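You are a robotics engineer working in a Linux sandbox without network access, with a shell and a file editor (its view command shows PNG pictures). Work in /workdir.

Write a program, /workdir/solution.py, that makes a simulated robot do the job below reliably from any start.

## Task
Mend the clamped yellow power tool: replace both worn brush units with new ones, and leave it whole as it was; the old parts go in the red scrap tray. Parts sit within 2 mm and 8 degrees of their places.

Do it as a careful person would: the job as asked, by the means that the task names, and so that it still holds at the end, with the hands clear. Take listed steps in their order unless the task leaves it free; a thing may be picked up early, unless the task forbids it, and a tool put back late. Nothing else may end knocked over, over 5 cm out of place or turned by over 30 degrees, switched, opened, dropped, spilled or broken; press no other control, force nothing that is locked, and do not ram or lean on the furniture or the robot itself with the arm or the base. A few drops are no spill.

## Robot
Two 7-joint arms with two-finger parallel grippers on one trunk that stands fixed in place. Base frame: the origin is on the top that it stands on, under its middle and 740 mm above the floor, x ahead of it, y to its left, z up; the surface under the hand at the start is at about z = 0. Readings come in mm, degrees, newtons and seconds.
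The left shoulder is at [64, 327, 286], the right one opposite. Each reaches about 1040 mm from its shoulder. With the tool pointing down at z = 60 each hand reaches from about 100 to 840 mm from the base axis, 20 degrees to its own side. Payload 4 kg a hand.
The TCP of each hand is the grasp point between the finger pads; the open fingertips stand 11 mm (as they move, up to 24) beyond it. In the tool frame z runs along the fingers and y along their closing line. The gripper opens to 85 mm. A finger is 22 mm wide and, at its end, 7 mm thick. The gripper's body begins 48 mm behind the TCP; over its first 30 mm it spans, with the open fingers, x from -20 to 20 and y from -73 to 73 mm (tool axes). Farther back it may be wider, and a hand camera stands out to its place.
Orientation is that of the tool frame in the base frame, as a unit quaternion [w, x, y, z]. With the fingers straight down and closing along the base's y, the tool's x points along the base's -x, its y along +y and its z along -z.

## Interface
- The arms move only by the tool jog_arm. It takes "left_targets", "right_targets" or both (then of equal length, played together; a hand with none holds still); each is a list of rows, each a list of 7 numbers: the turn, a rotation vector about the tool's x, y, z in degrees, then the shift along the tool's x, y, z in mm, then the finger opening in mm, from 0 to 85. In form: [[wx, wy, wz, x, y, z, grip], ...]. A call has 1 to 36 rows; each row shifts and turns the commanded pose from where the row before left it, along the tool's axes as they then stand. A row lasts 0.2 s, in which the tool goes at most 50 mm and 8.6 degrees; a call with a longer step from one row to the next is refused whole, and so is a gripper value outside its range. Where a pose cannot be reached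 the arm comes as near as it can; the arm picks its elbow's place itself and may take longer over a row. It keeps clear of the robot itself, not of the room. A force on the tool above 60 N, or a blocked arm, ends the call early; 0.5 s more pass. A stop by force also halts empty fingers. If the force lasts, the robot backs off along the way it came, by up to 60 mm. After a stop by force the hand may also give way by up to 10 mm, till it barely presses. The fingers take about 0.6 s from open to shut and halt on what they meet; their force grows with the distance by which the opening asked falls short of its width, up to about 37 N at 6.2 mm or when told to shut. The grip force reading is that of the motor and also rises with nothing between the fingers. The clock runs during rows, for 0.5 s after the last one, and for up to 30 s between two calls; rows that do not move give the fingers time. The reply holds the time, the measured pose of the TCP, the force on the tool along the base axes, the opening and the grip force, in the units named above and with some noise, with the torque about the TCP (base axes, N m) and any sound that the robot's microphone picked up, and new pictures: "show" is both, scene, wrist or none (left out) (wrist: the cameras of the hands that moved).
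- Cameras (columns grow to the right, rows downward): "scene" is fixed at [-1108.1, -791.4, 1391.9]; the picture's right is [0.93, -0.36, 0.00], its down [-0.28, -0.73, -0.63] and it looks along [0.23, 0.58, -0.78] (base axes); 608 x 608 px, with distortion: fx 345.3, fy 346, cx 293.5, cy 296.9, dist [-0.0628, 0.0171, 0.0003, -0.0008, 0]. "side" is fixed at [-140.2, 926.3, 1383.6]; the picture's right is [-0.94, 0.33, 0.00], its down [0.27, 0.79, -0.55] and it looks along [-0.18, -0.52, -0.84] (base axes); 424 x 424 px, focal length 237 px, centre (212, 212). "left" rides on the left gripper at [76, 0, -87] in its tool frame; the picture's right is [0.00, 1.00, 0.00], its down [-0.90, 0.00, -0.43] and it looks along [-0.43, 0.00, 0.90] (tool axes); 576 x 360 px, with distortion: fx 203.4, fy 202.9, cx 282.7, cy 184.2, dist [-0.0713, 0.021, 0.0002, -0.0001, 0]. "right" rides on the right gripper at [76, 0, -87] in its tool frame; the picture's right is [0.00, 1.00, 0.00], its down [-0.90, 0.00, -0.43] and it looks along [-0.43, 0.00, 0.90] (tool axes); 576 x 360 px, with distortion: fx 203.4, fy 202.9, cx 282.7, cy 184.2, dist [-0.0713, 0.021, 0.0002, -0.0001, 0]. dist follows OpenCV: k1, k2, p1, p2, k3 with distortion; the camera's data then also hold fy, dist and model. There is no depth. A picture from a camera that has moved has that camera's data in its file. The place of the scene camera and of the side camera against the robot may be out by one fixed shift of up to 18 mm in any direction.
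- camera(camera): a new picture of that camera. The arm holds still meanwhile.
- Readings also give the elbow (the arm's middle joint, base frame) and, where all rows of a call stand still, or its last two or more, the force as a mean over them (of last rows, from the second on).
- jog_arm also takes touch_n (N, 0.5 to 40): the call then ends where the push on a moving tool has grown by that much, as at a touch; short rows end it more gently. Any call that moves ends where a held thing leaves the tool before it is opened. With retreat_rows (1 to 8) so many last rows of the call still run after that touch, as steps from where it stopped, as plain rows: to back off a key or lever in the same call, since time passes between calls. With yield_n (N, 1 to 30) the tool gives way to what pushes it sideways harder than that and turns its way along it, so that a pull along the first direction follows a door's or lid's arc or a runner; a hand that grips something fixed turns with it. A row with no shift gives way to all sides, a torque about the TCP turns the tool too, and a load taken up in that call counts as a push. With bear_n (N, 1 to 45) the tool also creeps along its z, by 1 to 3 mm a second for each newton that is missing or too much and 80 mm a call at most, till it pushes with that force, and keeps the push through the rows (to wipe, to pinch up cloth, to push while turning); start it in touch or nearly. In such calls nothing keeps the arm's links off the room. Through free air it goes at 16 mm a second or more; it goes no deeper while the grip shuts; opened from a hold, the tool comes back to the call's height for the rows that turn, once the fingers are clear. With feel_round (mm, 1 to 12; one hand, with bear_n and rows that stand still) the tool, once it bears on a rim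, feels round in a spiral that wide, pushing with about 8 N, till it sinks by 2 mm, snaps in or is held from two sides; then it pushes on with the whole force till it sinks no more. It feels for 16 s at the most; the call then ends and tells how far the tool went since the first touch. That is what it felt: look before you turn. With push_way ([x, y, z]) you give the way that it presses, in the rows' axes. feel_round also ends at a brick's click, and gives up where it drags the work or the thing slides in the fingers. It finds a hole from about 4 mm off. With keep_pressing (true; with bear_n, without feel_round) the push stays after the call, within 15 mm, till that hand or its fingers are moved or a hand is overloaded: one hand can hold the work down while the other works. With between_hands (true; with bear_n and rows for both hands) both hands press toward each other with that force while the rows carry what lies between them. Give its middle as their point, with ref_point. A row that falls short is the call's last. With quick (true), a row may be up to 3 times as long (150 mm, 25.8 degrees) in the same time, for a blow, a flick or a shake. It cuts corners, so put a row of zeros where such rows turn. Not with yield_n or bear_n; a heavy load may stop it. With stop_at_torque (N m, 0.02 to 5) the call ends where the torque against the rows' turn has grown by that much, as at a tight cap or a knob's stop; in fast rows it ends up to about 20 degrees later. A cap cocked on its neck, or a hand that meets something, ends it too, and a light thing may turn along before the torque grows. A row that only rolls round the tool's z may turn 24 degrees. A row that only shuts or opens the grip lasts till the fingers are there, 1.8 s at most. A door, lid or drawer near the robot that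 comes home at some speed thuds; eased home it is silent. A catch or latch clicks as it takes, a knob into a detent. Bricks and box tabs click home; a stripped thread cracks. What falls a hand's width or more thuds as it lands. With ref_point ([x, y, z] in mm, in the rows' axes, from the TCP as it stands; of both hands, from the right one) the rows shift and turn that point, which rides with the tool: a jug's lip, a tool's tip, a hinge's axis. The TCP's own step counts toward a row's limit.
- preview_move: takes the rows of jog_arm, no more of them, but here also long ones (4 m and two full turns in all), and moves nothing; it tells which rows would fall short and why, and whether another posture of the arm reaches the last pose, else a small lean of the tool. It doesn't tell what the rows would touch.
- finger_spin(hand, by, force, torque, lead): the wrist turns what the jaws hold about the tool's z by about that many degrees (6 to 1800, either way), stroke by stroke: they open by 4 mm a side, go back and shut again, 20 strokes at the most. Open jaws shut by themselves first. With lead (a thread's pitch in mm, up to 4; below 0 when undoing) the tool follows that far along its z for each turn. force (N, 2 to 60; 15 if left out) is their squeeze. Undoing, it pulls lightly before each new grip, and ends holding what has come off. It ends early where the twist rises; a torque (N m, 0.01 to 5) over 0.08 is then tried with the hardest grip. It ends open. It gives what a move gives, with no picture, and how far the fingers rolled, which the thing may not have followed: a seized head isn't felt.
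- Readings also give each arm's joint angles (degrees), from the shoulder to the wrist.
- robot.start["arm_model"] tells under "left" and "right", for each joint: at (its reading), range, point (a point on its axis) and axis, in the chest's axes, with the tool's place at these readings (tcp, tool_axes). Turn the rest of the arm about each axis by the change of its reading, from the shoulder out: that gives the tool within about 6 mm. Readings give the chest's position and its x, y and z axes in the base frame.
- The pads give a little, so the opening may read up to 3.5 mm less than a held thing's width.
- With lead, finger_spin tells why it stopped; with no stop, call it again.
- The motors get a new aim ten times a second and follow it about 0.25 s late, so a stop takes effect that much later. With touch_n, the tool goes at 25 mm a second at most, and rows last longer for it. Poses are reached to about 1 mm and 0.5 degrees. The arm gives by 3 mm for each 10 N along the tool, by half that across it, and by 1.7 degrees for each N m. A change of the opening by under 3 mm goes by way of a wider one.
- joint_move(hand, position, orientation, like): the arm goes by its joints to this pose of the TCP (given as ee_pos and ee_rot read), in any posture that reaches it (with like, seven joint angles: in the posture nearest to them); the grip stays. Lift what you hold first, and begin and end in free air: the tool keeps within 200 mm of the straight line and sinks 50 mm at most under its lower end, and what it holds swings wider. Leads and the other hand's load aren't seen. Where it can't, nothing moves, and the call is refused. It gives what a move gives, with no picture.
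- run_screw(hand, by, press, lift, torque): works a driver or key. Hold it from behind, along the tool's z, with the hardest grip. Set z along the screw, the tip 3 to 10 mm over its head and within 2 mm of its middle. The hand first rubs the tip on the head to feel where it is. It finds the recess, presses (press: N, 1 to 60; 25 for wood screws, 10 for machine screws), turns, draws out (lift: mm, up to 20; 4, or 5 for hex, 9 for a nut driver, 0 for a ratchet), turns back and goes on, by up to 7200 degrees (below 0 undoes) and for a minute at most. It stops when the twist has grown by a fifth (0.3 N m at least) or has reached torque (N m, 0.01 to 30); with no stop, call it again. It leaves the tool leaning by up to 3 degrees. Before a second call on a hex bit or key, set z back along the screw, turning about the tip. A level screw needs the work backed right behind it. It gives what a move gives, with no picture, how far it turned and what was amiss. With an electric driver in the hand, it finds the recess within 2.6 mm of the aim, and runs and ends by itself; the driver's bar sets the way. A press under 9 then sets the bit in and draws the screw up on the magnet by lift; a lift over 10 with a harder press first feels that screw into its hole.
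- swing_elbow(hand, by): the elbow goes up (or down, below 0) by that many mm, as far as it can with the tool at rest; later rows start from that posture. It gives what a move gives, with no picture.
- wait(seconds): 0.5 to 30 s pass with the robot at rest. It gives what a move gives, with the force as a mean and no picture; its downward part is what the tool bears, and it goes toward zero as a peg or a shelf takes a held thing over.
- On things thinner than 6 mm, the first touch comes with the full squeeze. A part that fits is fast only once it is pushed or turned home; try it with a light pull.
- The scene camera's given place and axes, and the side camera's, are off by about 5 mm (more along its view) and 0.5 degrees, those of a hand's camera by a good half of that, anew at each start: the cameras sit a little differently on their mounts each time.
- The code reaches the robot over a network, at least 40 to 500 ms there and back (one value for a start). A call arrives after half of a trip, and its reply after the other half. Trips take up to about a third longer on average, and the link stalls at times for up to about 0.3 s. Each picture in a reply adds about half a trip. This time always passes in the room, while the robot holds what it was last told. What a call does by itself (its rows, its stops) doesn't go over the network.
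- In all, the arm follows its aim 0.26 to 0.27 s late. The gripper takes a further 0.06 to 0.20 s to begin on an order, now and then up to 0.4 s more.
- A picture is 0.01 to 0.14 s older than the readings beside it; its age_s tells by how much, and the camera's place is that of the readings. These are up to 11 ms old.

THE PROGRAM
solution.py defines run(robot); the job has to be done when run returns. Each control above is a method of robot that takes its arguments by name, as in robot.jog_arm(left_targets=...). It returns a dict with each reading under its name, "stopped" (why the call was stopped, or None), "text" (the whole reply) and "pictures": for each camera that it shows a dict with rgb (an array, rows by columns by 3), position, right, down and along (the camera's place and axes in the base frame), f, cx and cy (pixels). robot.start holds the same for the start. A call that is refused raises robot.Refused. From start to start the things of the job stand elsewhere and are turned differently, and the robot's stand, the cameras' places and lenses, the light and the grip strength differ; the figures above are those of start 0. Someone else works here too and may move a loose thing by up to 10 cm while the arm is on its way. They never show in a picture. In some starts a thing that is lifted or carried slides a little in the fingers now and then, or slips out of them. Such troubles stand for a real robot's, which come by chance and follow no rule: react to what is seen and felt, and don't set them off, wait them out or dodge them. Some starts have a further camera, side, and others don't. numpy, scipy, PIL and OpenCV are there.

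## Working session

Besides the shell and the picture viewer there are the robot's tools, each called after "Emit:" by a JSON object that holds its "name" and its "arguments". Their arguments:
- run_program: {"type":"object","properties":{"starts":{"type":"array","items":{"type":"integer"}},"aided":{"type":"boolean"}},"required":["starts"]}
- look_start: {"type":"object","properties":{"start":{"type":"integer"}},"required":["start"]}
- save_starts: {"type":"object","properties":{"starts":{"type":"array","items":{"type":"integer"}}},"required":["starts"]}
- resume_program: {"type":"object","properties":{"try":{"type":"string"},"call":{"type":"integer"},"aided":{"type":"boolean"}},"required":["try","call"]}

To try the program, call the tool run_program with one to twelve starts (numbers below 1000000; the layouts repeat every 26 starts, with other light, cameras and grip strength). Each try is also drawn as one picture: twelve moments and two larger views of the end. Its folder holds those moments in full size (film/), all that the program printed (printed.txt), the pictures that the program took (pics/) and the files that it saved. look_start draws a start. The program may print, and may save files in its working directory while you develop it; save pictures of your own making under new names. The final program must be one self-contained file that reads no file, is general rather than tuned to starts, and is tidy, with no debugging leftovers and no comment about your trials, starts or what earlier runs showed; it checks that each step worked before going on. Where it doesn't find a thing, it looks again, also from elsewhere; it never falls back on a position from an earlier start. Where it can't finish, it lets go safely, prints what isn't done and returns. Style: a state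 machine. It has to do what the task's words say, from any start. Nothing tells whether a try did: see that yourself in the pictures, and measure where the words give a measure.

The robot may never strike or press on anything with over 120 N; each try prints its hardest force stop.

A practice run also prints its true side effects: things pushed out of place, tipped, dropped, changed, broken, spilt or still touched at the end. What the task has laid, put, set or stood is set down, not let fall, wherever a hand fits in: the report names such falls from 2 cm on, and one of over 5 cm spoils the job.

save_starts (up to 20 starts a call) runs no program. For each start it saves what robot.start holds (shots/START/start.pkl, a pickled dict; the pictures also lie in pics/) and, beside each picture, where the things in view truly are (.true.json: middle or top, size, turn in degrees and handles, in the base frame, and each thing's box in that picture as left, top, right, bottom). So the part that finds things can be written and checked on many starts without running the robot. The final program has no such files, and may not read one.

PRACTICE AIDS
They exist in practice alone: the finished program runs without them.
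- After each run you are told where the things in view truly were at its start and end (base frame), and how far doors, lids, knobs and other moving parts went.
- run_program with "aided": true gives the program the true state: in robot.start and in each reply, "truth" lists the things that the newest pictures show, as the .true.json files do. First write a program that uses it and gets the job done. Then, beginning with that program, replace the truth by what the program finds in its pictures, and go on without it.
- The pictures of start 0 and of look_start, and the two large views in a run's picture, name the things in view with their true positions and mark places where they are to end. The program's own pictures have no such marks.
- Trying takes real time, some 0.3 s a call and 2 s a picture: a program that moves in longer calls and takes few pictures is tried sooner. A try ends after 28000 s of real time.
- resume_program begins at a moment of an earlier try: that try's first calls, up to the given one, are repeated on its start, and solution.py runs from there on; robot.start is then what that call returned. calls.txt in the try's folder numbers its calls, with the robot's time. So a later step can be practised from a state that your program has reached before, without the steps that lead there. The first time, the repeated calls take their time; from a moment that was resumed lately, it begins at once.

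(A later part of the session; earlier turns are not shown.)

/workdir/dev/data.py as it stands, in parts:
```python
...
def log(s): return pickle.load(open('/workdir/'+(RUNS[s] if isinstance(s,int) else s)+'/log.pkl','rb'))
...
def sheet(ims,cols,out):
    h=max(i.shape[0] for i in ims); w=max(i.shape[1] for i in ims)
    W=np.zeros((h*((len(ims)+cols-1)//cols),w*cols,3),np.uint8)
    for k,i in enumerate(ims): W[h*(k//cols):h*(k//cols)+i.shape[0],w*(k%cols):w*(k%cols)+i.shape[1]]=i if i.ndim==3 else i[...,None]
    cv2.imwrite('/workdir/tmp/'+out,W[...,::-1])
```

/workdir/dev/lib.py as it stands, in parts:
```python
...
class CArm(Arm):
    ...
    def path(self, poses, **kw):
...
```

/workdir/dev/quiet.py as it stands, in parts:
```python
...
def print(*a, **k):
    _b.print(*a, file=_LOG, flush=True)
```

```bash
cd /workdir; ls; wc -l src/*; cat src/a_base.py
```

```text
dev
pics
runs
shots
solution.py
src
start0
tmp
  154 src/a_base.py
  213 src/b_vision.py
  117 src/c_arm.py
  484 total
"""Replaces both brush units of the clamped angle grinder, with the right arm and the camera on it.

Lengths are in mm and angles in degrees; a pose is a 4 x 4 matrix in the base frame unless said otherwise.
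"""
import functools
import itertools

import cv2
import numpy as np
from numpy.linalg import inv, norm
from scipy.optimize import least_squares
from scipy.spatial.transform import Rotation, Slerp
from scipy.special import ndtr


# ---------------------------------------------------------------- geometry

def vec(*values):
    return np.array(values, float)


def unit(v):
    return v / norm(v, axis=-1, keepdims=True)


def turn(*degrees):
    return Rotation.from_rotvec(degrees, degrees=True).as_matrix()


def rotvec(R):
    return Rotation.from_matrix(R[:3, :3]).as_rotvec(degrees=True)


def pose(place=(0, 0, 0), R=np.eye(3)):
    T = np.eye(4)
    T[:3, :3], T[:3, 3] = R, place
    return T


def apply(T, points):
    return np.asarray(points, float) @ T[:3, :3].T + T[:3, 3]


def raised(T, by):
    return pose((0, 0, by)) @ T


def gap(a, b):
    """The distance and the angle between two poses."""
    return norm(a[:3, 3] - b[:3, 3]), norm(rotvec(inv(a) @ b))


def grid(xs, ys, z):
    return np.stack(np.meshgrid(xs, ys, [z], indexing='ij'), -1)[:, :, 0].astype(float)


class Shape:
    """A thing made of boxes, each given by its low and its high corner in the thing's own frame."""

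    def __init__(self, *boxes):
        self.boxes = [(vec(*low), vec(*high)) for low, high in boxes]
        self.corners = np.array([corner for box in self.boxes for corner in itertools.product(*zip(*box))])
        self.middle = (self.corners.min(0) + self.corners.max(0)) / 2

    def resting(self, R, spot):
        """The pose in which it rests on a spot when turned by R."""
        middle = R @ self.middle
        return pose(spot - (middle[0], middle[1], (self.corners @ R[2]).min()), R)

    def spot(self, T):
        """The spot that it rests on in the pose T."""
        return np.r_[apply(T, self.middle)[:2], apply(T, self.corners)[:, 2].min()]

    def distance(self, points):
        return np.min([norm(points - np.clip(points, low, high), axis=-1) for low, high in self.boxes], 0)

    def faces(self, eye):
        """The faces seen from a place in the thing's frame, box by box from the back to the front."""
        def order(a, b):
            (low_a, high_a), (low_b, high_b) = self.boxes[a], self.boxes[b]
            k = int(np.argmax(np.r_[low_b - high_a, low_a - high_b]))
            return np.sign(high_a[k] - eye[k] if k < 3 else eye[k - 3] - high_b[k - 3])

        layers = []
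        for index in sorted(range(len(self.boxes)), key=functools.cmp_to_key(order)):
            low, high = self.boxes[index]
            quads = []
            for axis in range(3):
                u, v = (axis + 1) % 3, (axis + 2) % 3
                if not low[axis] <= eye[axis] <= high[axis] and min((high - low)[[u, v]]) > 0.1:
                    quad = np.tile(np.clip(eye, low, high), (4, 1))
                    quad[:, u], quad[:, v] = (low[u], high[u], high[u], low[u]), (low[v], low[v], high[v], high[v])
                    quads.append(quad if eye[axis] < low[axis] else quad[::-1])
            if quads:
                layers.append((index, np.array(quads)))
        return layers

    def paint(self, view, T, pixels, blur, layers=None):
        """How much of each pixel each face fills, and the box that each face belongs to."""
        layers = layers or self.faces(apply(inv(T), view.eye))
        corners = view.project(apply(T, np.concatenate([quads for _, quads in layers])))
        along = unit(np.roll(corners, -1, 1) - corners + 1e-9)
        inward = np.stack([-along[..., 1], along[..., 0]], -1)
        inside = ndtr((inward @ pixels.T - (inward * corners).sum(-1)[..., None]) / blur)
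        fill = np.clip(inside[:, :2] + inside[:, 2:] - 1, 0, 1).prod(1)
        first = 0
        for _, quads in layers:
            fill[:first] *= np.clip(1 - fill[first:first + len(quads)].sum(0), 0, 1)
            first += len(quads)
        return fill.T, np.array([index for index, quads in layers for _ in quads])


class Kind(Shape):
    """A thing to look for. Each of its parts is a box followed by the colours that the box may show."""

    def __init__(self, name, *parts):
        super().__init__(*[part[:2] for part in parts])
        self.name = name
        self.looks = [np.array(colours, float) for colours in itertools.product(*[part[2:] for part in parts])]


# ---------------------------------------------------------------- the things of the job

WOOD, RED, BLACK, SOOT = (150, 125, 88), (160, 32, 36), (38, 38, 38), (58, 54, 50)

# A brush unit's origin is on top of it, over the middle of its body; x points to the carbon.
NEW = Kind('new brush unit',
           ((-6, -7.8, -24.5), (6, 7.8, -8), (95, 92, 86)),
           ((-2.3, -7.8, -8), (6, 7.8, -0.01), (130, 98, 34)),
           ((-2.3, -7.8, -0.01), (6, 7.8, 0), (160, 122, 42), (235, 195, 85), (255, 250, 200)),
           ((6, -3, -8), (6.01, 3, -1.2), BLACK),
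           ((6, -3.9, -18.2), (8.7, 3.9, -10.9), BLACK))
WORN = Kind('worn brush unit', ((-6, -7.8, -24.5), (6, 7.8, -8), SOOT), ((-2.3, -7.8, -8), (6, 7.8, 0), SOOT))
TRAY = Kind('scrap tray', ((-55, -42.5, -22), (55, 42.5, 0), RED))
TRAY_FLOOR = 4

# The cover's origin is the middle of its top; x follows the arrow on its label, to the grinder's head.
COVER = Kind('tail cover',
             ((-44.5, -27, -26.3), (44.5, 27, -0.03), (205, 145, 30)),
             ((-21, -11, -0.03), (29, 11, -0.02), (65, 82, 80)),
             ((-18, -9, -0.02), (14, 9, -0.01), (165, 168, 155)),
             ((17, -4, -0.02), (24, 4, -0.01), (235, 230, 210)))
LABEL = Shape(((-21, -11, -0.01), (29, 11, 0)))
COVER_CROWN = 2.4           # a fingertip meets the cover this far below the label's level
TAIL_LEVEL = 56             # height over the bench of the rim that the cover sits on

# The grinder (board, body, clamp, disc) and its two seated brush units, in the frame of its shut cover.
GRINDER = Shape(((-46, -54, -83), (250, 54, -67)), ((-50, -36, -67), (245, 36, 6)),
                ((75, -50, -67), (100, 50, -22)), ((145, -64, 6), (275, 64, 32)))
POCKETS = [pose((11.3, -18.5, -11.4), turn(0, 0, 90)), pose((11.3, 18.5, -11.4), turn(0, 0, -90))]

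UPRIGHT = [np.eye(3)]
ANY_SIDE = UPRIGHT + [turn(90, 0, 0), turn(-90, 0, 0), turn(0, 90, 0), turn(0, -90, 0), turn(180, 0, 0)]
```

```bash
cd /workdir; cat src/b_vision.py
```

```text
# ---------------------------------------------------------------- vision

class View:
    """A picture of the hand's camera, placed by the hand's pose and the camera's pose on the hand."""

    def __init__(self, picture, hand, mount):
        self.rgb, self.hand = picture['rgb'], hand
        self.K = vec((picture['f'], 0, picture['cx'] - 0.5),
                     (0, picture.get('fy', picture['f']), picture['cy'] - 0.5), (0, 0, 1))
        self.dist = vec(*picture.get('dist', np.zeros(5)))
        self.remount(mount)

    def remount(self, mount):
        T = self.hand @ mount
        self.R, self.eye = T[:3, :3], T[:3, 3]

    def project(self, points):
        q = (np.asarray(points, float) - self.eye) @ self.R
        x, y = np.moveaxis(np.clip(q[..., :2] / np.maximum(q[..., 2:], 1e-3), -3, 3), -1, 0)
        k1, k2, p1, p2, k3 = self.dist
        r = x * x + y * y
        s = 1 + r * (k1 + r * (k2 + r * k3))
        x, y = x * s + 2 * p1 * x * y + p2 * (r + 2 * x * x), y * s + 2 * p2 * x * y + p1 * (r + 2 * y * y)
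        return np.stack([x, y], -1) * self.K.diagonal()[:2] + self.K[:2, 2]

    def bearings(self, pixels):
        flat = cv2.undistortPointsIter(np.asarray(pixels, float).reshape(-1, 1, 2), self.K, self.dist, None, None,
                                       (cv2.TERM_CRITERIA_COUNT, 20, 0)).reshape(-1, 2)
        return unit(np.c_[flat, np.ones(len(flat))])

    def on_level(self, pixel, z):
        ray = self.R @ self.bearings(pixel)[0]
        return self.eye + ray * (z - self.eye[2]) / min(ray[2], -1e-3)

    def sample(self, points):
        """The colours at a grid of points; black where they are out of sight."""
        uv = self.project(points).astype(np.float32)
        return cv2.remap(self.rgb, uv[..., 0], uv[..., 1], cv2.INTER_CUBIC)

    def colour(self, T, xs, ys):
        """The median colour of a patch of the plane z = 0 of the pose T."""
        return np.median(self.sample(apply(T, grid(np.linspace(*xs, 7), np.linspace(*ys, 7), 0))), (0, 1))


def calibrate(views, mount):
    """The camera's pose on the hand that makes the views agree, and how many matched features bear it out."""
    sift = cv2.SIFT_create(contrastThreshold=0.015, enable_precise_upscale=True)
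    found = []
    for view in views:
        grey = cv2.cvtColor(view.rgb, cv2.COLOR_RGB2GRAY)
        above_fingers = np.zeros_like(grey)
        above_fingers[4:int(0.6 * len(grey)), 4:-4] = 255
        keys, descriptors = sift.detectAndCompute(grey, above_fingers)
        if len(keys) > 1:
            found.append((view, view.bearings([key.pt for key in keys]), descriptors))
    pairs = []
    for (a, rays_a, of_a), (b, rays_b, of_b) in itertools.combinations(found, 2):
        good = [m for m, rival in cv2.BFMatcher().knnMatch(of_a, of_b, k=2) if m.distance < 0.7 * rival.distance]
        if len(good) >= 5 and norm(a.eye - b.eye) > 25:
            pairs.append((a, b, rays_a[[m.queryIdx for m in good]], rays_b[[m.trainIdx for m in good]]))
    if not pairs:
        return mount, 0

    def misses(x):
        """By how many pixels each pair of matched rays fails to meet."""
        for view in views:
            view.remount(mount @ pose(x[:3], turn(*x[3:])))
        out = []
        for a, b, rays_a, rays_b in pairs:
            rays_a, rays_b = rays_a @ a.R.T, rays_b @ b.R.T
            across_a, across_b = np.cross(b.eye - a.eye, rays_a), np.cross(b.eye - a.eye, rays_b)
            out.append(a.K[0, 0] * (across_a * rays_b).sum(1) / np.sqrt((across_a ** 2 + across_b ** 2).sum(1)))
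        return np.concatenate(out)

    x = np.zeros(6)
    for scale in (3., 0.7, 0.2):
        x = least_squares(misses, x, loss='cauchy', f_scale=scale).x
    return mount @ pose(x[:3], turn(*x[3:])), int((np.abs(misses(x)) < 0.5).sum())


def tones(rgb):
    """Brightness, yellowness and redness on a log scale, so that the light only adds a constant."""
    return (np.log(rgb + 12.) @ vec((0.2, 0.5, 1), (0.2, 0.5, -1), (0.2, -1, 0))).astype(np.float32)


def distinct(hits, kind):
    """Of (likeness, pose) pairs that lie on one another, the best one; the best of all comes first."""
    kept = []
    for likeness, T in sorted(hits, key=lambda hit: -hit[0]):
        if all(norm(kind.spot(T) - kind.spot(other)) > 0.6 * norm(np.ptp(kind.corners, axis=0)) for _, other in kept):
            kept.append((likeness, T))
    return kept


def match(view, kind, stances, spot, reach, least, yaw_step=15, ground=WOOD):
    """The resting poses within reach of a spot whose drawing is at least so much like the picture."""
    play = np.abs(view.project(spot + reach * vec((1, 0, 0), (0, 1, 0))) - view.project(spot)).max(0)
    span = np.ptp(view.project(spot + kind.corners), axis=0).max()
    step = int(np.clip(span / 20, 1, 8))
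    border = max(2.5, 11 * view.K[0, 0] / norm(spot - view.eye) / step)
    height, width = np.array(view.rgb.shape[:2]) // step
    scene = tones(cv2.resize(view.rgb[:height * step, :width * step], (width, height), interpolation=cv2.INTER_AREA))
    hits = []
    for stance, yaw in itertools.product(stances, range(0, 360, yaw_step)):
        T = kind.resting(turn(0, 0, yaw) @ stance, spot)
        corners = view.project(apply(T, kind.corners)) / step
        low, high = np.floor(corners.min(0) - border).astype(int), np.ceil(corners.max(0) + border).astype(int)
        start = np.maximum(low - play / step, 0).astype(int)
        stop = np.minimum(high + play / step, (width, height)).astype(int)
        if (stop - start < high - low).any():
            continue
        pixels = np.mgrid[low[1]:high[1], low[0]:high[0]][::-1].reshape(2, -1).T * step + (step - 1) / 2
        fill, owner = kind.paint(view, T, pixels, 0.4 + 0.5 * step)
        drawings = [tones(fill @ (look[owner] - ground) + ground).reshape(*(high - low)[::-1], 3)
                    for look in kind.looks]
        window = scene[start[1]:stop[1], start[0]:stop[0]]
        likeness = np.max([cv2.matchTemplate(window, drawing, cv2.TM_CCOEFF_NORMED) for drawing in drawings], 0)
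        middle = apply(T, kind.middle)
        while likeness.max() >= least:
            _, best, _, at = cv2.minMaxLoc(likeness)
            seen = view.on_level(view.project(middle) + (start + at - low) * step, middle[2])
            hits.append((best, pose(seen - middle) @ T))
            cv2.circle(likeness, at, int(0.6 * span / step) + 1, -1, -1)
    return distinct(hits, kind)


def scan(view, kind, stances, level, least):
    """Like match, over all of a level that the view shows beyond the fingers."""
    height, width = view.rgb.shape[:2]
    hits = []
    for pixel in itertools.product(np.linspace(0.07, 0.93, 9) * width, np.linspace(0.09, 0.55, 4) * height):
        spot = view.on_level(pixel, level)
        far = norm(spot - view.eye)
        if far < 1.7 * (view.eye[2] - level):
            hits += match(view, kind, stances, spot, 0.19 * far, least, yaw_step=30)
    return distinct(hits, kind)


class Patch:
    """The pixels of a view on a thing and a margin round it, taken as flat faces before a smooth ground."""

    def __init__(self, view, shape, T, margin, mix):
        self.view, self.shape = view, shape
        self.layers = shape.faces(apply(inv(T), view.eye))
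        corners = view.project(apply(T, shape.corners))
        size = view.rgb.shape[1::-1]
        low = np.clip(corners.min(0) - margin - 2, 0, size).astype(int)
        high = np.clip(corners.max(0) + margin + 3, 0, size).astype(int)
        pixels = np.mgrid[low[0]:high[0], low[1]:high[1]].reshape(2, -1).T
        filled = shape.paint(view, T, pixels, abs(margin), self.layers)[0].sum(1)
        self.pixels = pixels[filled > (0.16 if margin > 0 else 0.84)]
        self.values = view.rgb[self.pixels[:, 1], self.pixels[:, 0]] @ mix
        self.ramp = np.c_[np.ones(len(self.pixels)), (self.pixels - corners.mean(0)) / 20]

    def misfit(self, T, blur):
        """What the best colours leave unexplained; faces of one box are kept alike."""
        fill, owner = self.shape.paint(self.view, T, self.pixels, blur, self.layers)
        A = np.c_[fill @ np.eye(len(self.shape.boxes))[owner], (1 - fill.sum(1))[:, None] * self.ramp, fill]
        ridge = np.r_[np.full(A.shape[1] - len(owner), 1e-3), np.full(len(owner), 2.)]
        return (A @ np.linalg.solve(A.T @ A + np.diag(ridge), A.T @ self.values) - self.values).ravel()

    def contrast(self):
        return (self.values - self.ramp @ np.linalg.lstsq(self.ramp, self.values, rcond=None)[0]).ravel()


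def fit(views, shape, T, play, margin=3., mix=np.eye(3) - 0.6 * np.outer(WOOD, WOOD) / np.dot(WOOD, WOOD)):
    """Refines a pose and tells what share of the pictures' contrast it explains.

    play is the error to expect along and about each of the thing's axes, 0 where there is none. mix turns rgb
    into the channels to compare; by default it plays down the shadows on the bench.
    """
    free = np.flatnonzero(play)

    def placed(x):
        change = np.zeros(6)
        change[free] = x[:-1]
        return T @ pose(change[:3], turn(*change[3:]))

    def misfit(x):
        return np.concatenate([patch.misfit(placed(x), x[-1]) for patch in patches] + [12 * x[:-1] / vec(*play)[free]])

    x = np.r_[np.zeros(len(free)), 1.]
    bounds = np.r_[np.full(len(free), -25), 0.45], np.r_[np.full(len(free), 25), 2.]
    for _ in range(3):
        patches = [Patch(view, shape, placed(x), margin, mix) for view in views]
        patches = [patch for patch in patches if len(patch.pixels) > 30]
        if not patches:
            return T, 0.
        x = least_squares(misfit, x, bounds=bounds, loss='soft_l1', f_scale=8., ftol=1e-4, max_nfev=20).x
    return placed(x), 1 - (misfit(x) ** 2).sum() / (1 + sum((patch.contrast() ** 2).sum() for patch in patches))


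def fit_cover(views, T, play):
    """Like fit, for the cover: the label's edges give its place, and the arrow which way it points."""
    def arrow(T):
        return sum(view.colour(T, (18, 21), (-3, 3))[1] - view.colour(T, (24, 27), (side * 6, side * 8))[1]
                   for view in views for side in (1, -1))

    T, explained = fit(views, LABEL, T, play, margin=5., mix=vec((1,), (0,), (-1,)))
    return max(T, T @ pose(2 * LABEL.middle * (1, 0, 0), turn(0, 0, 180)), key=arrow), explained


def bare_spots(view):
    """Spots on the bench with the width of bare wood that the view shows round each of them."""
    cell = 3
    spots = grid(np.arange(0, 600, cell), np.arange(-600, 600, cell), 0)
    rgb = view.sample(spots)
    shades = tones(rgb)
    bare = (np.abs(shades - np.median(shades[rgb.max(-1) > 0], 0)) < (0.3, 0.17, 0.24)).all(-1)
    room = cell * cv2.distanceTransform(np.pad(bare, 1).astype(np.uint8), cv2.DIST_L2, 5)[1:-1, 1:-1]
    return spots[::8, ::8].reshape(-1, 3), room[::8, ::8].ravel()
```

```bash
cd /workdir; cat src/c_arm.py
```

```text
# ---------------------------------------------------------------- the arm

DOWN = np.diag([-1., 1., -1.])          # the tool's axes with the fingers down, closing along the base's y
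ON_TOP = np.diag([1., -1., -1.])        # the axes of a thing held from above, in the tool's frame
FINGERTIP = 24.1                        # how far the shut fingers reach beyond the TCP
SHOULDERS = vec((64, -327), (64, 327))
WRIST = [(45 * np.cos(a), 45 * np.sin(a), z) for a in np.arange(8) * np.pi / 4 for z in (-90, -140, -190)]
HAND = np.r_[grid((-20, 20), np.linspace(-73, 73, 7), -48).reshape(-1, 3), WRIST,
             Shape(((58, -22, -105), (94, 22, -75))).corners]


class Trouble(Exception):
    """A step did not work out."""


class Slipped(Trouble):
    """What was held has left the fingers."""


class Arm:
    """The right arm. aim is the pose that it was last told, pose the one that it reads."""

    def __init__(self, robot):
        self.robot = robot
        self.read(robot.start)
        self.aim, self.grip = self.pose, 85.
        self.load = self.held = self.width = None       # the kind in the fingers, its pose in the tool, its width
        picture = robot.start['pictures']['right']
        u, _, v = np.linalg.svd(vec(picture['right'], picture['down'], picture['along']).T)
        self.mount = inv(self.pose) @ pose(picture['position'], u @ v)

    def read(self, reply):
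        self.pose = pose(reply['right_ee_pos'], Rotation.from_quat(np.roll(reply['right_ee_rot'], -1)).as_matrix())
        self.opening, self.squeeze = reply['right_opening'], reply['right_grasp_force']

    def look(self):
        return View(self.robot.camera(camera='right')['pictures']['right'], self.pose, self.mount)

    def rows(self, way):
        steps = [inv(a) @ b for a, b in zip([self.aim, *way], way)]
        return [[*rotvec(step).tolist(), *step[:3, 3].tolist(), float(self.grip)] for step in steps]

    def reaches(self, way):
        return 'every row is in reach' in self.robot.preview_move(right_targets=self.rows(way))['text']

    def jog(self, way, **options):
        """Makes one call and tells whether it was stopped."""
        reply = self.robot.jog_arm(right_targets=self.rows(way), **options)
        self.read(reply)
        miss = inv(way[-1]) @ self.pose
        if reply['stopped'] or np.greater(gap(way[-1], self.pose), (3.5, 2.)).any():
            self.aim = self.pose
        elif way[-1] is not self.aim:
            self.aim = way[-1] @ pose(0.25 * miss[:3, 3], turn(*0.25 * rotvec(miss)))
        if self.load and (self.squeeze < 6 or self.opening < self.width - 5):
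            lost, self.load = self.load, None
            raise Slipped(lost)
        return bool(reply['stopped'])

    def paced(self, way, pace):
        """Poses along a way, one for each row: at most pace apart, and ever closer towards the end."""
        way = np.array([self.aim, *way])
        lengths = [max(np.multiply(gap(a, b), (1, pace / 8))) + 1e-3 for a, b in zip(way, way[1:])]
        marks = np.cumsum([0] + lengths)
        sizes = []
        while sum(sizes) < marks[-1]:
            sizes.append(min(pace, 1.5 * 1.8 ** len(sizes)))
        at = np.minimum(np.cumsum(sizes[::-1]) / sum(sizes), 1) * marks[-1]
        places = np.transpose([np.interp(at, marks, way[:, k, 3]) for k in range(3)])
        return list(map(pose, places, Slerp(marks, Rotation.from_matrix(way[:, :3, :3]))(at).as_matrix()))

    def follow(self, way, pace, **options):
        """Goes along a way, in as many calls as it takes, and tells whether it was stopped."""
        poses = self.paced(way, pace)
        return any(self.jog(poses[first:first + 36], **options) for first in range(0, len(poses), 36))

    def move(self, *way, pace=35):
        if self.follow(way, pace) or np.greater(gap(way[-1], self.pose), (8, 4)).any():
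            raise Trouble('the arm did not get where it was to go')

    def touch(self, goal, force, pace=4):
        """Goes towards a pose until it meets that force; tells how far short of the pose it ends."""
        way = unit(goal[:3, 3] - self.aim[:3, 3])
        self.follow([goal], pace, touch_n=force)
        return (goal - self.pose)[:3, 3] @ way

    def feel_round(self):
        self.jog([self.aim] * 4, bear_n=10, feel_round=4)
        self.aim = self.pose

    def back_off(self, by, pace=12):
        self.move(self.aim @ pose((0, 0, -by)), pace=pace)

    def set_fingers(self, opening):
        self.load = None
        if opening != self.grip:
            self.grip = opening
            self.jog([self.aim] * 3)

    def grasp(self, kind, held, narrowest, widest):
        """Shuts the fingers and tells whether they hold a thing of that width; if not, they open again."""
        before = self.grip
        self.set_fingers(max(narrowest - 8, 2))
        self.jog([self.aim] * 2)
        if self.squeeze > 8 and narrowest < self.opening < widest:
            self.load, self.held, self.width = kind, held, self.opening
        else:
            self.set_fingers(before)
        return self.load is not None

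    def outline(self):
        """Points on the hand and on what it holds, in the tool's frame."""
        half = self.opening / 2 + 8
        fingers = Shape(((-11, -half, -25), (11, half, FINGERTIP))).corners
        return np.vstack([HAND, fingers] + ([apply(self.held, self.load.corners)] if self.load else []))
```

```bash
cd /workdir; cat dev/p1.py; cat dev/data.py; cat dev/ev.py
```

```text
class Lost(Exception): pass
def things(h, name): return [t for t in h.truth if name in t['name']]
def check(h):
    if h.squeeze < 8:
        print('LOST'); h.look('lost')
        h.fingers(85)
        h.move(V(h.aim_p[0], h.aim_p[1], 250)); h.move((V(200, 0, 300), tool(0))); h.look('lost2')
        raise Lost
def job(h):
    h.move((V(230, -20, 300), tool(0))); h.look('survey')
    h.move((V(190, 10, 170), tool(0))); h.look('cal')
    h.move(cam_pose(V(190, -90, 240), V(151, 10, 40), V(0, 1, 0.6))); h.look('cal')
    h.move(cam_pose(V(230, 30, 240), V(170, 10, 40), V(0, 1, 0))); h.look('cal')
    h.move((V(151, -30, 170), tool(-90))); h.look('cal')
    h.move((V(111, 10, 170), tool(-180))); h.look('cal')
    C = V(150.7, 5, 78)
    h.move((C + V(0, 0, 45), tool(-90))); h.look('cover_near')
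    h.move(C, step=8); h.settle(C, tool(-90)); h.look('cover_at')
    h.fingers(45); h.hold(2); h.look('cover_gripped')
    home = h.p.copy()
    h.move(C + V(0, 0, 12), step=3); h.move(C + V(0, 0, 50)); check(h); h.look('cover_held')
    spot = V(330, -330, 0)
    h.move(V(200, -120, 110), spot + V(0, 0, 70), spot + V(0, 0, 34)); check(h); h.look('cover_held')
    h.move(spot + V(0, 0, 15), step=3, touch_n=3); put = h.p.copy()
    h.fingers(85); h.move(put + V(0, 0, 45)); h.look('cover_put')
    h.move(V(250, -200, 170), (V(151, -30, 150), tool(-90))); h.look('open')
    h.move((V(190, 16, 150), tool(0))); h.look('open')
    for k, x in enumerate((172.5, 129.)):
        h.grip = 30
        g = V(x, 16.5, 86.5)
        h.move((g + V(0, 0, 25), tool(0))); h.look('worn_near')
        h.move(g, step=4, touch_n=4); h.fingers(5); h.hold(2)
        h.move(g + V(0, 0, 14), step=3); h.move(g + V(0, 0, 35)); check(h); h.look('worn_held')
        R = rx(-22) @ DOWN; s = V(48 - 34 * k, -205, 60)
        h.move(V(140, -100, 125), (s + V(0, 10, 30), R), s); check(h); h.look('worn_held')
        h.move(s - V(0, 0, 30), step=3, touch_n=3); h.fingers(30)
        h.move(h.aim_p - R[:, 2] * 50); h.look('scrap')
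        h.move((V(140, -100, 140), tool(0)))
    h.move((V(190, 16, 150), tool(0))); h.look('empty')
    for k, (x, yaw) in enumerate(((169.2, 0), (132.3, -180))):
        h.grip = 32
        h.move((V(130, 90, 170), tool(0)), V(70, 165, 150)); h.look('spares')
        new = [t for t in things(h, 'new brush') if t['centre'][2] < 30]
        t = min(new, key=lambda t: t['centre'][1])
        c = np.array(t['centre'], float)
        h.move(V(c[0] + 30, c[1], 90)); h.look('new_far')
        new = [t for t in things(h, 'new brush') if t['centre'][2] < 30]
        t = min(new, key=lambda t: np.linalg.norm(t['centre'] - c)); c = np.array(t['centre'], float)
        R = tool(t['yaw'] + 90); g = V(c[0], c[1], t['foot_top_z'][1] + 16) - R[:, 0] * 4.
        h.move((g + V(0, 0, 20), R)); h.look('new_near')
        h.move(g, step=4, touch_n=4); h.settle(g, R); h.fingers(5); h.hold(2); h.look('new_gripped')
        h.move(g + V(0, 0, 40)); check(h); h.look('new_held')
        R = tool(yaw); p = V(x, 16.5, 101.5) - R[:, 0] * 2.5
        h.move(V(40, 150, 125), (V(110, 70, 130), tool(0)))
        check(h)
        if yaw: h.move((V(130, 30, 135), tool(yaw / 2)))
        h.move((p + V(0, 0, 15), R)); check(h); h.look('new_held')
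        h.move(p, step=4); h.settle(p, R); h.look('new_over')
        h.move(p - V(0, 0, 18), step=2, touch_n=6)
        if h.p[2] > 90:
            print('RIM'); h.move(h.aim_p + V(0, 0, 1.5))
            h.hold(4, bear_n=10, feel_round=4); h.aim_p = h.p.copy()
        h.move(h.aim_p - V(0, 0, 5), step=1, touch_n=12)
        h.look('new_in')
        h.fingers(28); h.move((h.aim_p + V(0, 0, 30), R)); h.look('new_done')
        if yaw: h.move((V(140, 0, 160), tool(-90)))
    h.grip = 85
    h.move((V(151, -30, 150), tool(-90))); h.look('both_in')
    h.move(V(250, -200, 170), put + V(0, 0, 150)); h.look('cover_far')
    t = things(h, 'tail cover')[0]
    R = tool(t['yaw']); g = V(t['centre'][0], t['centre'][1], 22)
    h.move((g + V(0, 0, 45), R)); h.look('cover_near2')
    if np.linalg.norm((g - put)[:2]) < 2: g[:2] = put[:2]
    h.move(g, step=8); h.settle(g, R); h.fingers(45); h.hold(2); h.look('cover_gripped2')
    h.move(g + V(0, 0, 50)); check(h)
    h.move(V(200, -120, 110), (home + V(0, -4, 35), tool(-90))); check(h); h.look('cover_held2')
    h.move(home + V(0, -1, 26), step=5);h.settle(home + V(0, -1, 26), tool(-90))
    h.move(home + V(0, 0, 8), step=3, touch_n=5); h.hold(3); h.look('cover_over')
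    h.move(home + V(0, 0, -8), step=1.5, touch_n=15); h.hold(3); h.look('cover_on')
    h.fingers(85); h.move(home + V(0, 0, 45)); h.look('cover_done')
    h.move((V(230, -20, 250), tool(0))); h.look('end')

def run(robot):
    h = Hand(robot, 'right')
    try: job(h)
    except Lost: pass
    finally: pickle.dump(h.log, open('log.pkl', 'wb'))
import pickle,glob,numpy as np,cv2,sys
sys.path.insert(0,'/workdir/dev')
from geo import *
RUNS={0:'runs/015_start0'}
RUNS.update({s:f'runs/016_start{s}' for s in range(1,13)}); RUNS.update({s:f'runs/017_start{s}' for s in range(13,25)})
def log(s): return pickle.load(open('/workdir/'+(RUNS[s] if isinstance(s,int) else s)+'/log.pkl','rb'))
def tagged(L,tag): return [e for e in L if e['tag']==tag]
def crop(pic,P,half,scale):
    u,v=project(pic,np.array(P,float))
    M=np.array([[scale,0,(half-u)*scale],[0,scale,(half-v)*scale]])
    return cv2.warpAffine(pic['rgb'],M,(2*half*scale,2*half*scale),flags=cv2.INTER_CUBIC)
def sheet(ims,cols,out):
    h=max(i.shape[0] for i in ims); w=max(i.shape[1] for i in ims)
    W=np.zeros((h*((len(ims)+cols-1)//cols),w*cols,3),np.uint8)
    for k,i in enumerate(ims): W[h*(k//cols):h*(k//cols)+i.shape[0],w*(k%cols):w*(k%cols)+i.shape[1]]=i if i.ndim==3 else i[...,None]
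    cv2.imwrite('/workdir/tmp/'+out,W[...,::-1])
import sys,time,os; sys.path.insert(0,'/workdir/dev')
from data import log,tagged,sheet,pickle
from v2 import *
np.set_printoptions(suppress=True,linewidth=220,precision=2)
def yaw(T): return np.degrees(np.arctan2(T[1,0],T[0,0]))
def upose(t):
    R=turn(0,0,t['yaw']-90); return pose(vec(*t['centre'][:2],t['foot_top_z'][1])-R[:,0]*1.5,R)
def hand(e): return pose(e['p'],e['R'])
F='/workdir/tmp/mounts.pkl'
if not os.path.exists(F):
    M={}
    for s in range(25):
        L=log(s); m=given_mount(L[0]['pic'],hand(L[0]))
        M[s]=calibrate([View(e['pic'],hand(e),m) for e in L[:7]],m)[0]
    pickle.dump(M,open(F,'wb'))
M=pickle.load(open(F,'rb'))
def view(s,e): return View(e['pic'],hand(e),M[s])
def outline(v,shape,T,half=40,scale=5,at=None):
    c=v.project(apply(T,shape.corners).mean(0) if at is None else at)
    A=np.array([[scale,0,(half-c[0])*scale],[0,scale,(half-c[1])*scale]])
    im=cv2.warpAffine(v.rgb,A,(2*half*scale,2*half*scale),flags=cv2.INTER_CUBIC)
    for _,qs in shape.faces(apply(inv(T),v.eye)):
        for q in qs:
            uv=v.project(apply(T,q))@A[:,:2].T+A[:,2]
            cv2.polylines(im,[(uv*16).astype(np.int32)],True,(0,255,0),1,cv2.LINE_AA,4)
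    return im
```

View /workdir/start0/pics/000_right.png

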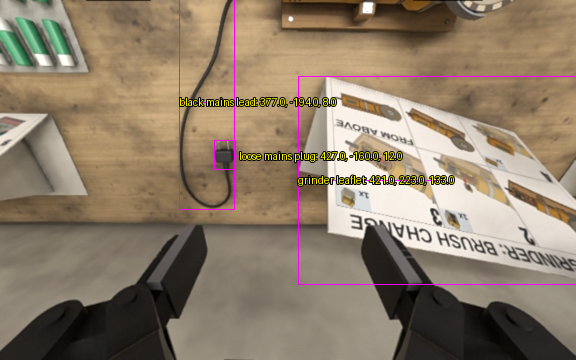

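```bash
cd /workdir; cat dev/mot.py dev/quiet.py; python3 -c "
import sys; sys.path.insert(0,'dev')
from data import *
L=log(3)
print([e['tag'] for e in L])
ims=[e['pic']['rgb'] for e in L if e['tag'] in ('survey','cal','cover_near','cover_put','open','scrap','spares','new_far')][:15]
sheet(ims,3,'recap.png')
print(L[0].keys()); print(L[0]['truth'])
"
```

```text
import numpy as np, cv2, pickle
from scipy.spatial.transform import Rotation as Rot

def rx(a): return Rot.from_euler('x', a, degrees=True).as_matrix()
def ry(a): return Rot.from_euler('y', a, degrees=True).as_matrix()
def rz(a): return Rot.from_euler('z', a, degrees=True).as_matrix()
def rotvec(R): return Rot.from_matrix(R).as_rotvec(degrees=True)
def rotmat(v): return Rot.from_rotvec(v, degrees=True).as_matrix()
def quat_R(q): return Rot.from_quat([q[1], q[2], q[3], q[0]]).as_matrix()
def R_quat(R):
    x, y, z, w = Rot.from_matrix(R).as_quat()
    return [float(w), float(x), float(y), float(z)]
def V(*a): return np.array(a, float)
DOWN = np.diag([-1., 1., -1.])
def tool(yaw): return rz(yaw) @ DOWN
CAM_P = np.array([76., 0, -87.])
CAM_R = np.array([[0, 1, 0], [-0.903, 0, -0.43], [-0.43, 0, 0.903]]).T
def cam_pose(eye, target, right):
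    a = np.array(target, float) - eye; a /= np.linalg.norm(a)
    r = np.array(right, float); r -= a * (r @ a); r /= np.linalg.norm(r)
    C = np.stack([r, np.cross(a, r), a], 1)
    u, _, v = np.linalg.svd(C @ CAM_R.T); R = u @ v
    return np.array(eye, float) - R @ CAM_P, R

class Hand:
    def __init__(self, robot, name):
        self.robot, self.name = robot, name
        self.read(robot.start)
        self.aim_p, self.aim_R = self.p.copy(), self.R.copy()
        self.grip = float(np.clip(self.opening, 0, 85))
        if self.squeeze > 10: self.grip = max(0., self.opening - 11)
        self.log = []
    def read(self, rep):
        n = self.name
        self.rep = rep
        self.p = np.array(rep[n + '_ee_pos'], float); self.R = quat_R(rep[n + '_ee_rot'])
        self.force = np.array(rep[n + '_force'], float); self.torque = np.array(rep[n + '_wrist_torque'], float)
        self.opening = rep[n + '_opening']; self.squeeze = rep[n + '_grasp_force']
        self.joints = rep[n + '_joint angles']; self.stopped = rep.get('stopped')
        self.heard = ' '.join(l for l in rep.get('text', '').split('\n') if l.startswith('heard'))
    def send(self, poses, **kw):
        for i in range(0, len(poses), 36):
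            rows = []; p0 = self.aim_p
            for p, R in poses[i:i + 36]:
                rows.append([*map(float, rotvec(self.aim_R.T @ R)), *map(float, self.aim_R.T @ (p - self.aim_p)), float(self.grip)])
                self.aim_p, self.aim_R = np.array(p, float), R
            self.read(self.robot.jog_arm(**{self.name + '_targets': rows}, **kw))
            print('t%.1f' % self.rep['time'], 'aim', np.round(self.aim_p, 1), 'err', np.round(self.p - self.aim_p, 1), np.round(rotvec(self.R @ self.aim_R.T), 1), 'f', self.force, 'open', self.opening, self.squeeze, self.stopped or '', self.heard)
            if self.stopped:
                if "row's line" in self.rep['text']:
                    d = self.aim_p - p0; d /= np.linalg.norm(d) + 1e-9
                    self.aim_p = p0 + d * ((self.p - p0) @ d)
                else:
                    self.aim_p, self.aim_R = self.p.copy(), self.R.copy()
                return False
        return True
    def move(self, *way, step=35., **kw):
        P, Rs = [self.aim_p], [self.aim_R]
        for w in way:
            p, R = w if isinstance(w, tuple) else (w, Rs[-1])
            P.append(np.array(p, float)); Rs.append(R)
        poses = []
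        for i in range(1, len(P)):
            turn = rotvec(Rs[i - 1].T @ Rs[i])
            length = max(np.linalg.norm(P[i] - P[i - 1]), np.linalg.norm(turn) * step / 8., 1e-6)
            last = i == len(P) - 1
            steps = []; size = min(step, 1.5 if last else 14.)
            while sum(steps) < length:
                steps.append(size); size = min(step, size * 1.8)
            s = np.cumsum(steps[::-1]) / sum(steps)
            poses += [(P[i - 1] + (P[i] - P[i - 1]) * u, Rs[i - 1] @ rotmat(turn * u)) for u in s]
        return self.send(poses, **kw)
    def settle(self, p, R=None, tol=0.35, tries=4):
        R = self.aim_R if R is None else R
        for _ in range(tries):
            e = p - self.p; r = rotvec(R @ self.R.T)
            if np.linalg.norm(e) < tol and np.linalg.norm(r) < 0.4: break
            self.send([(self.aim_p + 0.8 * e, rotmat(0.7 * r) @ self.aim_R)])
    def hold(self, n=2, **kw):
        return self.send([(self.aim_p, self.aim_R)] * n, **kw)
    def fingers(self, opening):
        self.grip = opening
        return self.hold(2)
    def look(self, tag=''):
        rep = self.robot.camera(camera=self.name)
        pic = rep['pictures'][self.name]
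        self.truth = rep.get('truth', [])
        self.log.append(dict(tag=tag, pic=pic, p=self.p, R=self.R, opening=self.opening, squeeze=self.squeeze, truth=self.truth))
        for t in self.truth:
            if any(k in t['name'] for k in ('brush', 'cover')):
                print('     T', tag, t['name'], t.get('centre'), t.get('size'), 'yaw', t.get('yaw'), 'tilt', t.get('tilt'), t.get('foot_top_z'), 'rel', np.round(self.R.T @ (np.array(t.get('centre', [0, 0, 0])) - self.p), 1))
        return pic
import builtins as _b
_LOG = open('log.txt', 'w')
def print(*a, **k):
    _b.print(*a, file=_LOG, flush=True)
['survey', 'cal', 'cal', 'cal', 'cal', 'cal', 'cover_near', 'cover_at', 'cover_gripped', 'cover_held', 'cover_held', 'cover_put', 'open', 'open', 'worn_near', 'worn_held', 'worn_held', 'scrap', 'worn_near', 'worn_held', 'worn_held', 'scrap', 'empty', 'spares', 'new_far', 'new_near', 'new_gripped', 'new_held', 'new_held', 'new_over', 'new_in', 'new_done', 'spares', 'new_far', 'new_near', 'new_gripped', 'new_held', 'new_held', 'new_over', 'new_in', 'new_done', 'both_in', 'cover_far', 'cover_near2', 'cover_gripped2', 'cover_held2', 'cover_over', 'cover_on', 'cover_done', 'end']
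dict_keys(['tag', 'pic', 'p', 'R', 'opening', 'squeeze', 'truth'])
[{'name': 'new brush unit', 'centre': [23.0, 156.0, 17.0], 'size': [16.0, 15.0, 25.0], 'yaw': -89.0, 'tilt': 0, 'foot_top_z': [4.0, 29.0]}, {'name': 'new brush unit', 'centre': [22.0, 199.0, 17.0], 'size': [16.0, 15.0, 25.0], 'yaw': -81.0, 'tilt': 0, 'foot_top_z': [4.0, 29.0]}, {'name': 'tail cover', 'centre': [151.0, 5.0, 68.0], 'size': [89.0, 58.0, 24.0], 'yaw': -90.0, 'tilt': 0, 'foot_top_z': [56.0, 80.0]}, {'name': 'scrap tray', 'top': [31.0, -210.0, 4.0], 'size': [104.0, 79.0], 'yaw': -93.0}, {'name': 'grinder leaflet', 'centre': [472.0, 106.0, 133.0], 'size': [420.0, 193.0, 265.0], 'yaw': -97.0, 'tilt': 0, 'foot_top_z': [0.0, 265.0]}, {'name': 'black mains lead', 'centre': [377.0, -194.0, 8.0], 'corners': [[555.0, -188.0, 4.0], [151.0, -71.0, 44.0], [159.0, -108.0, 29.0], [533.0, -251.0, 4.0]], 'top_z': 44.0}, {'name': 'loose mains plug', 'centre': [427.0, -160.0, 12.0], 'size': [36.0, 24.0, 61.0], 'yaw': -90.0, 'tilt': 90, 'foot_top_z': [0.0, 24.0]}, {'name': 'red scrap tray', 'centre': [31.0, -210.0, 11.0], 'size': [110.0, 85.0, 22.0], 'yaw': -93.0, 'tilt': 0, 'foot_top_z': [0.0, 22.0]}, {'name': 'spares tray', 'centre': [23.0, 178.0, 4.0], 'size': [100.0, 70.0, 8.0], 'yaw': -85.0, 'tilt': 0, 'foot_top_z': [0.0, 8.0]}]
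```

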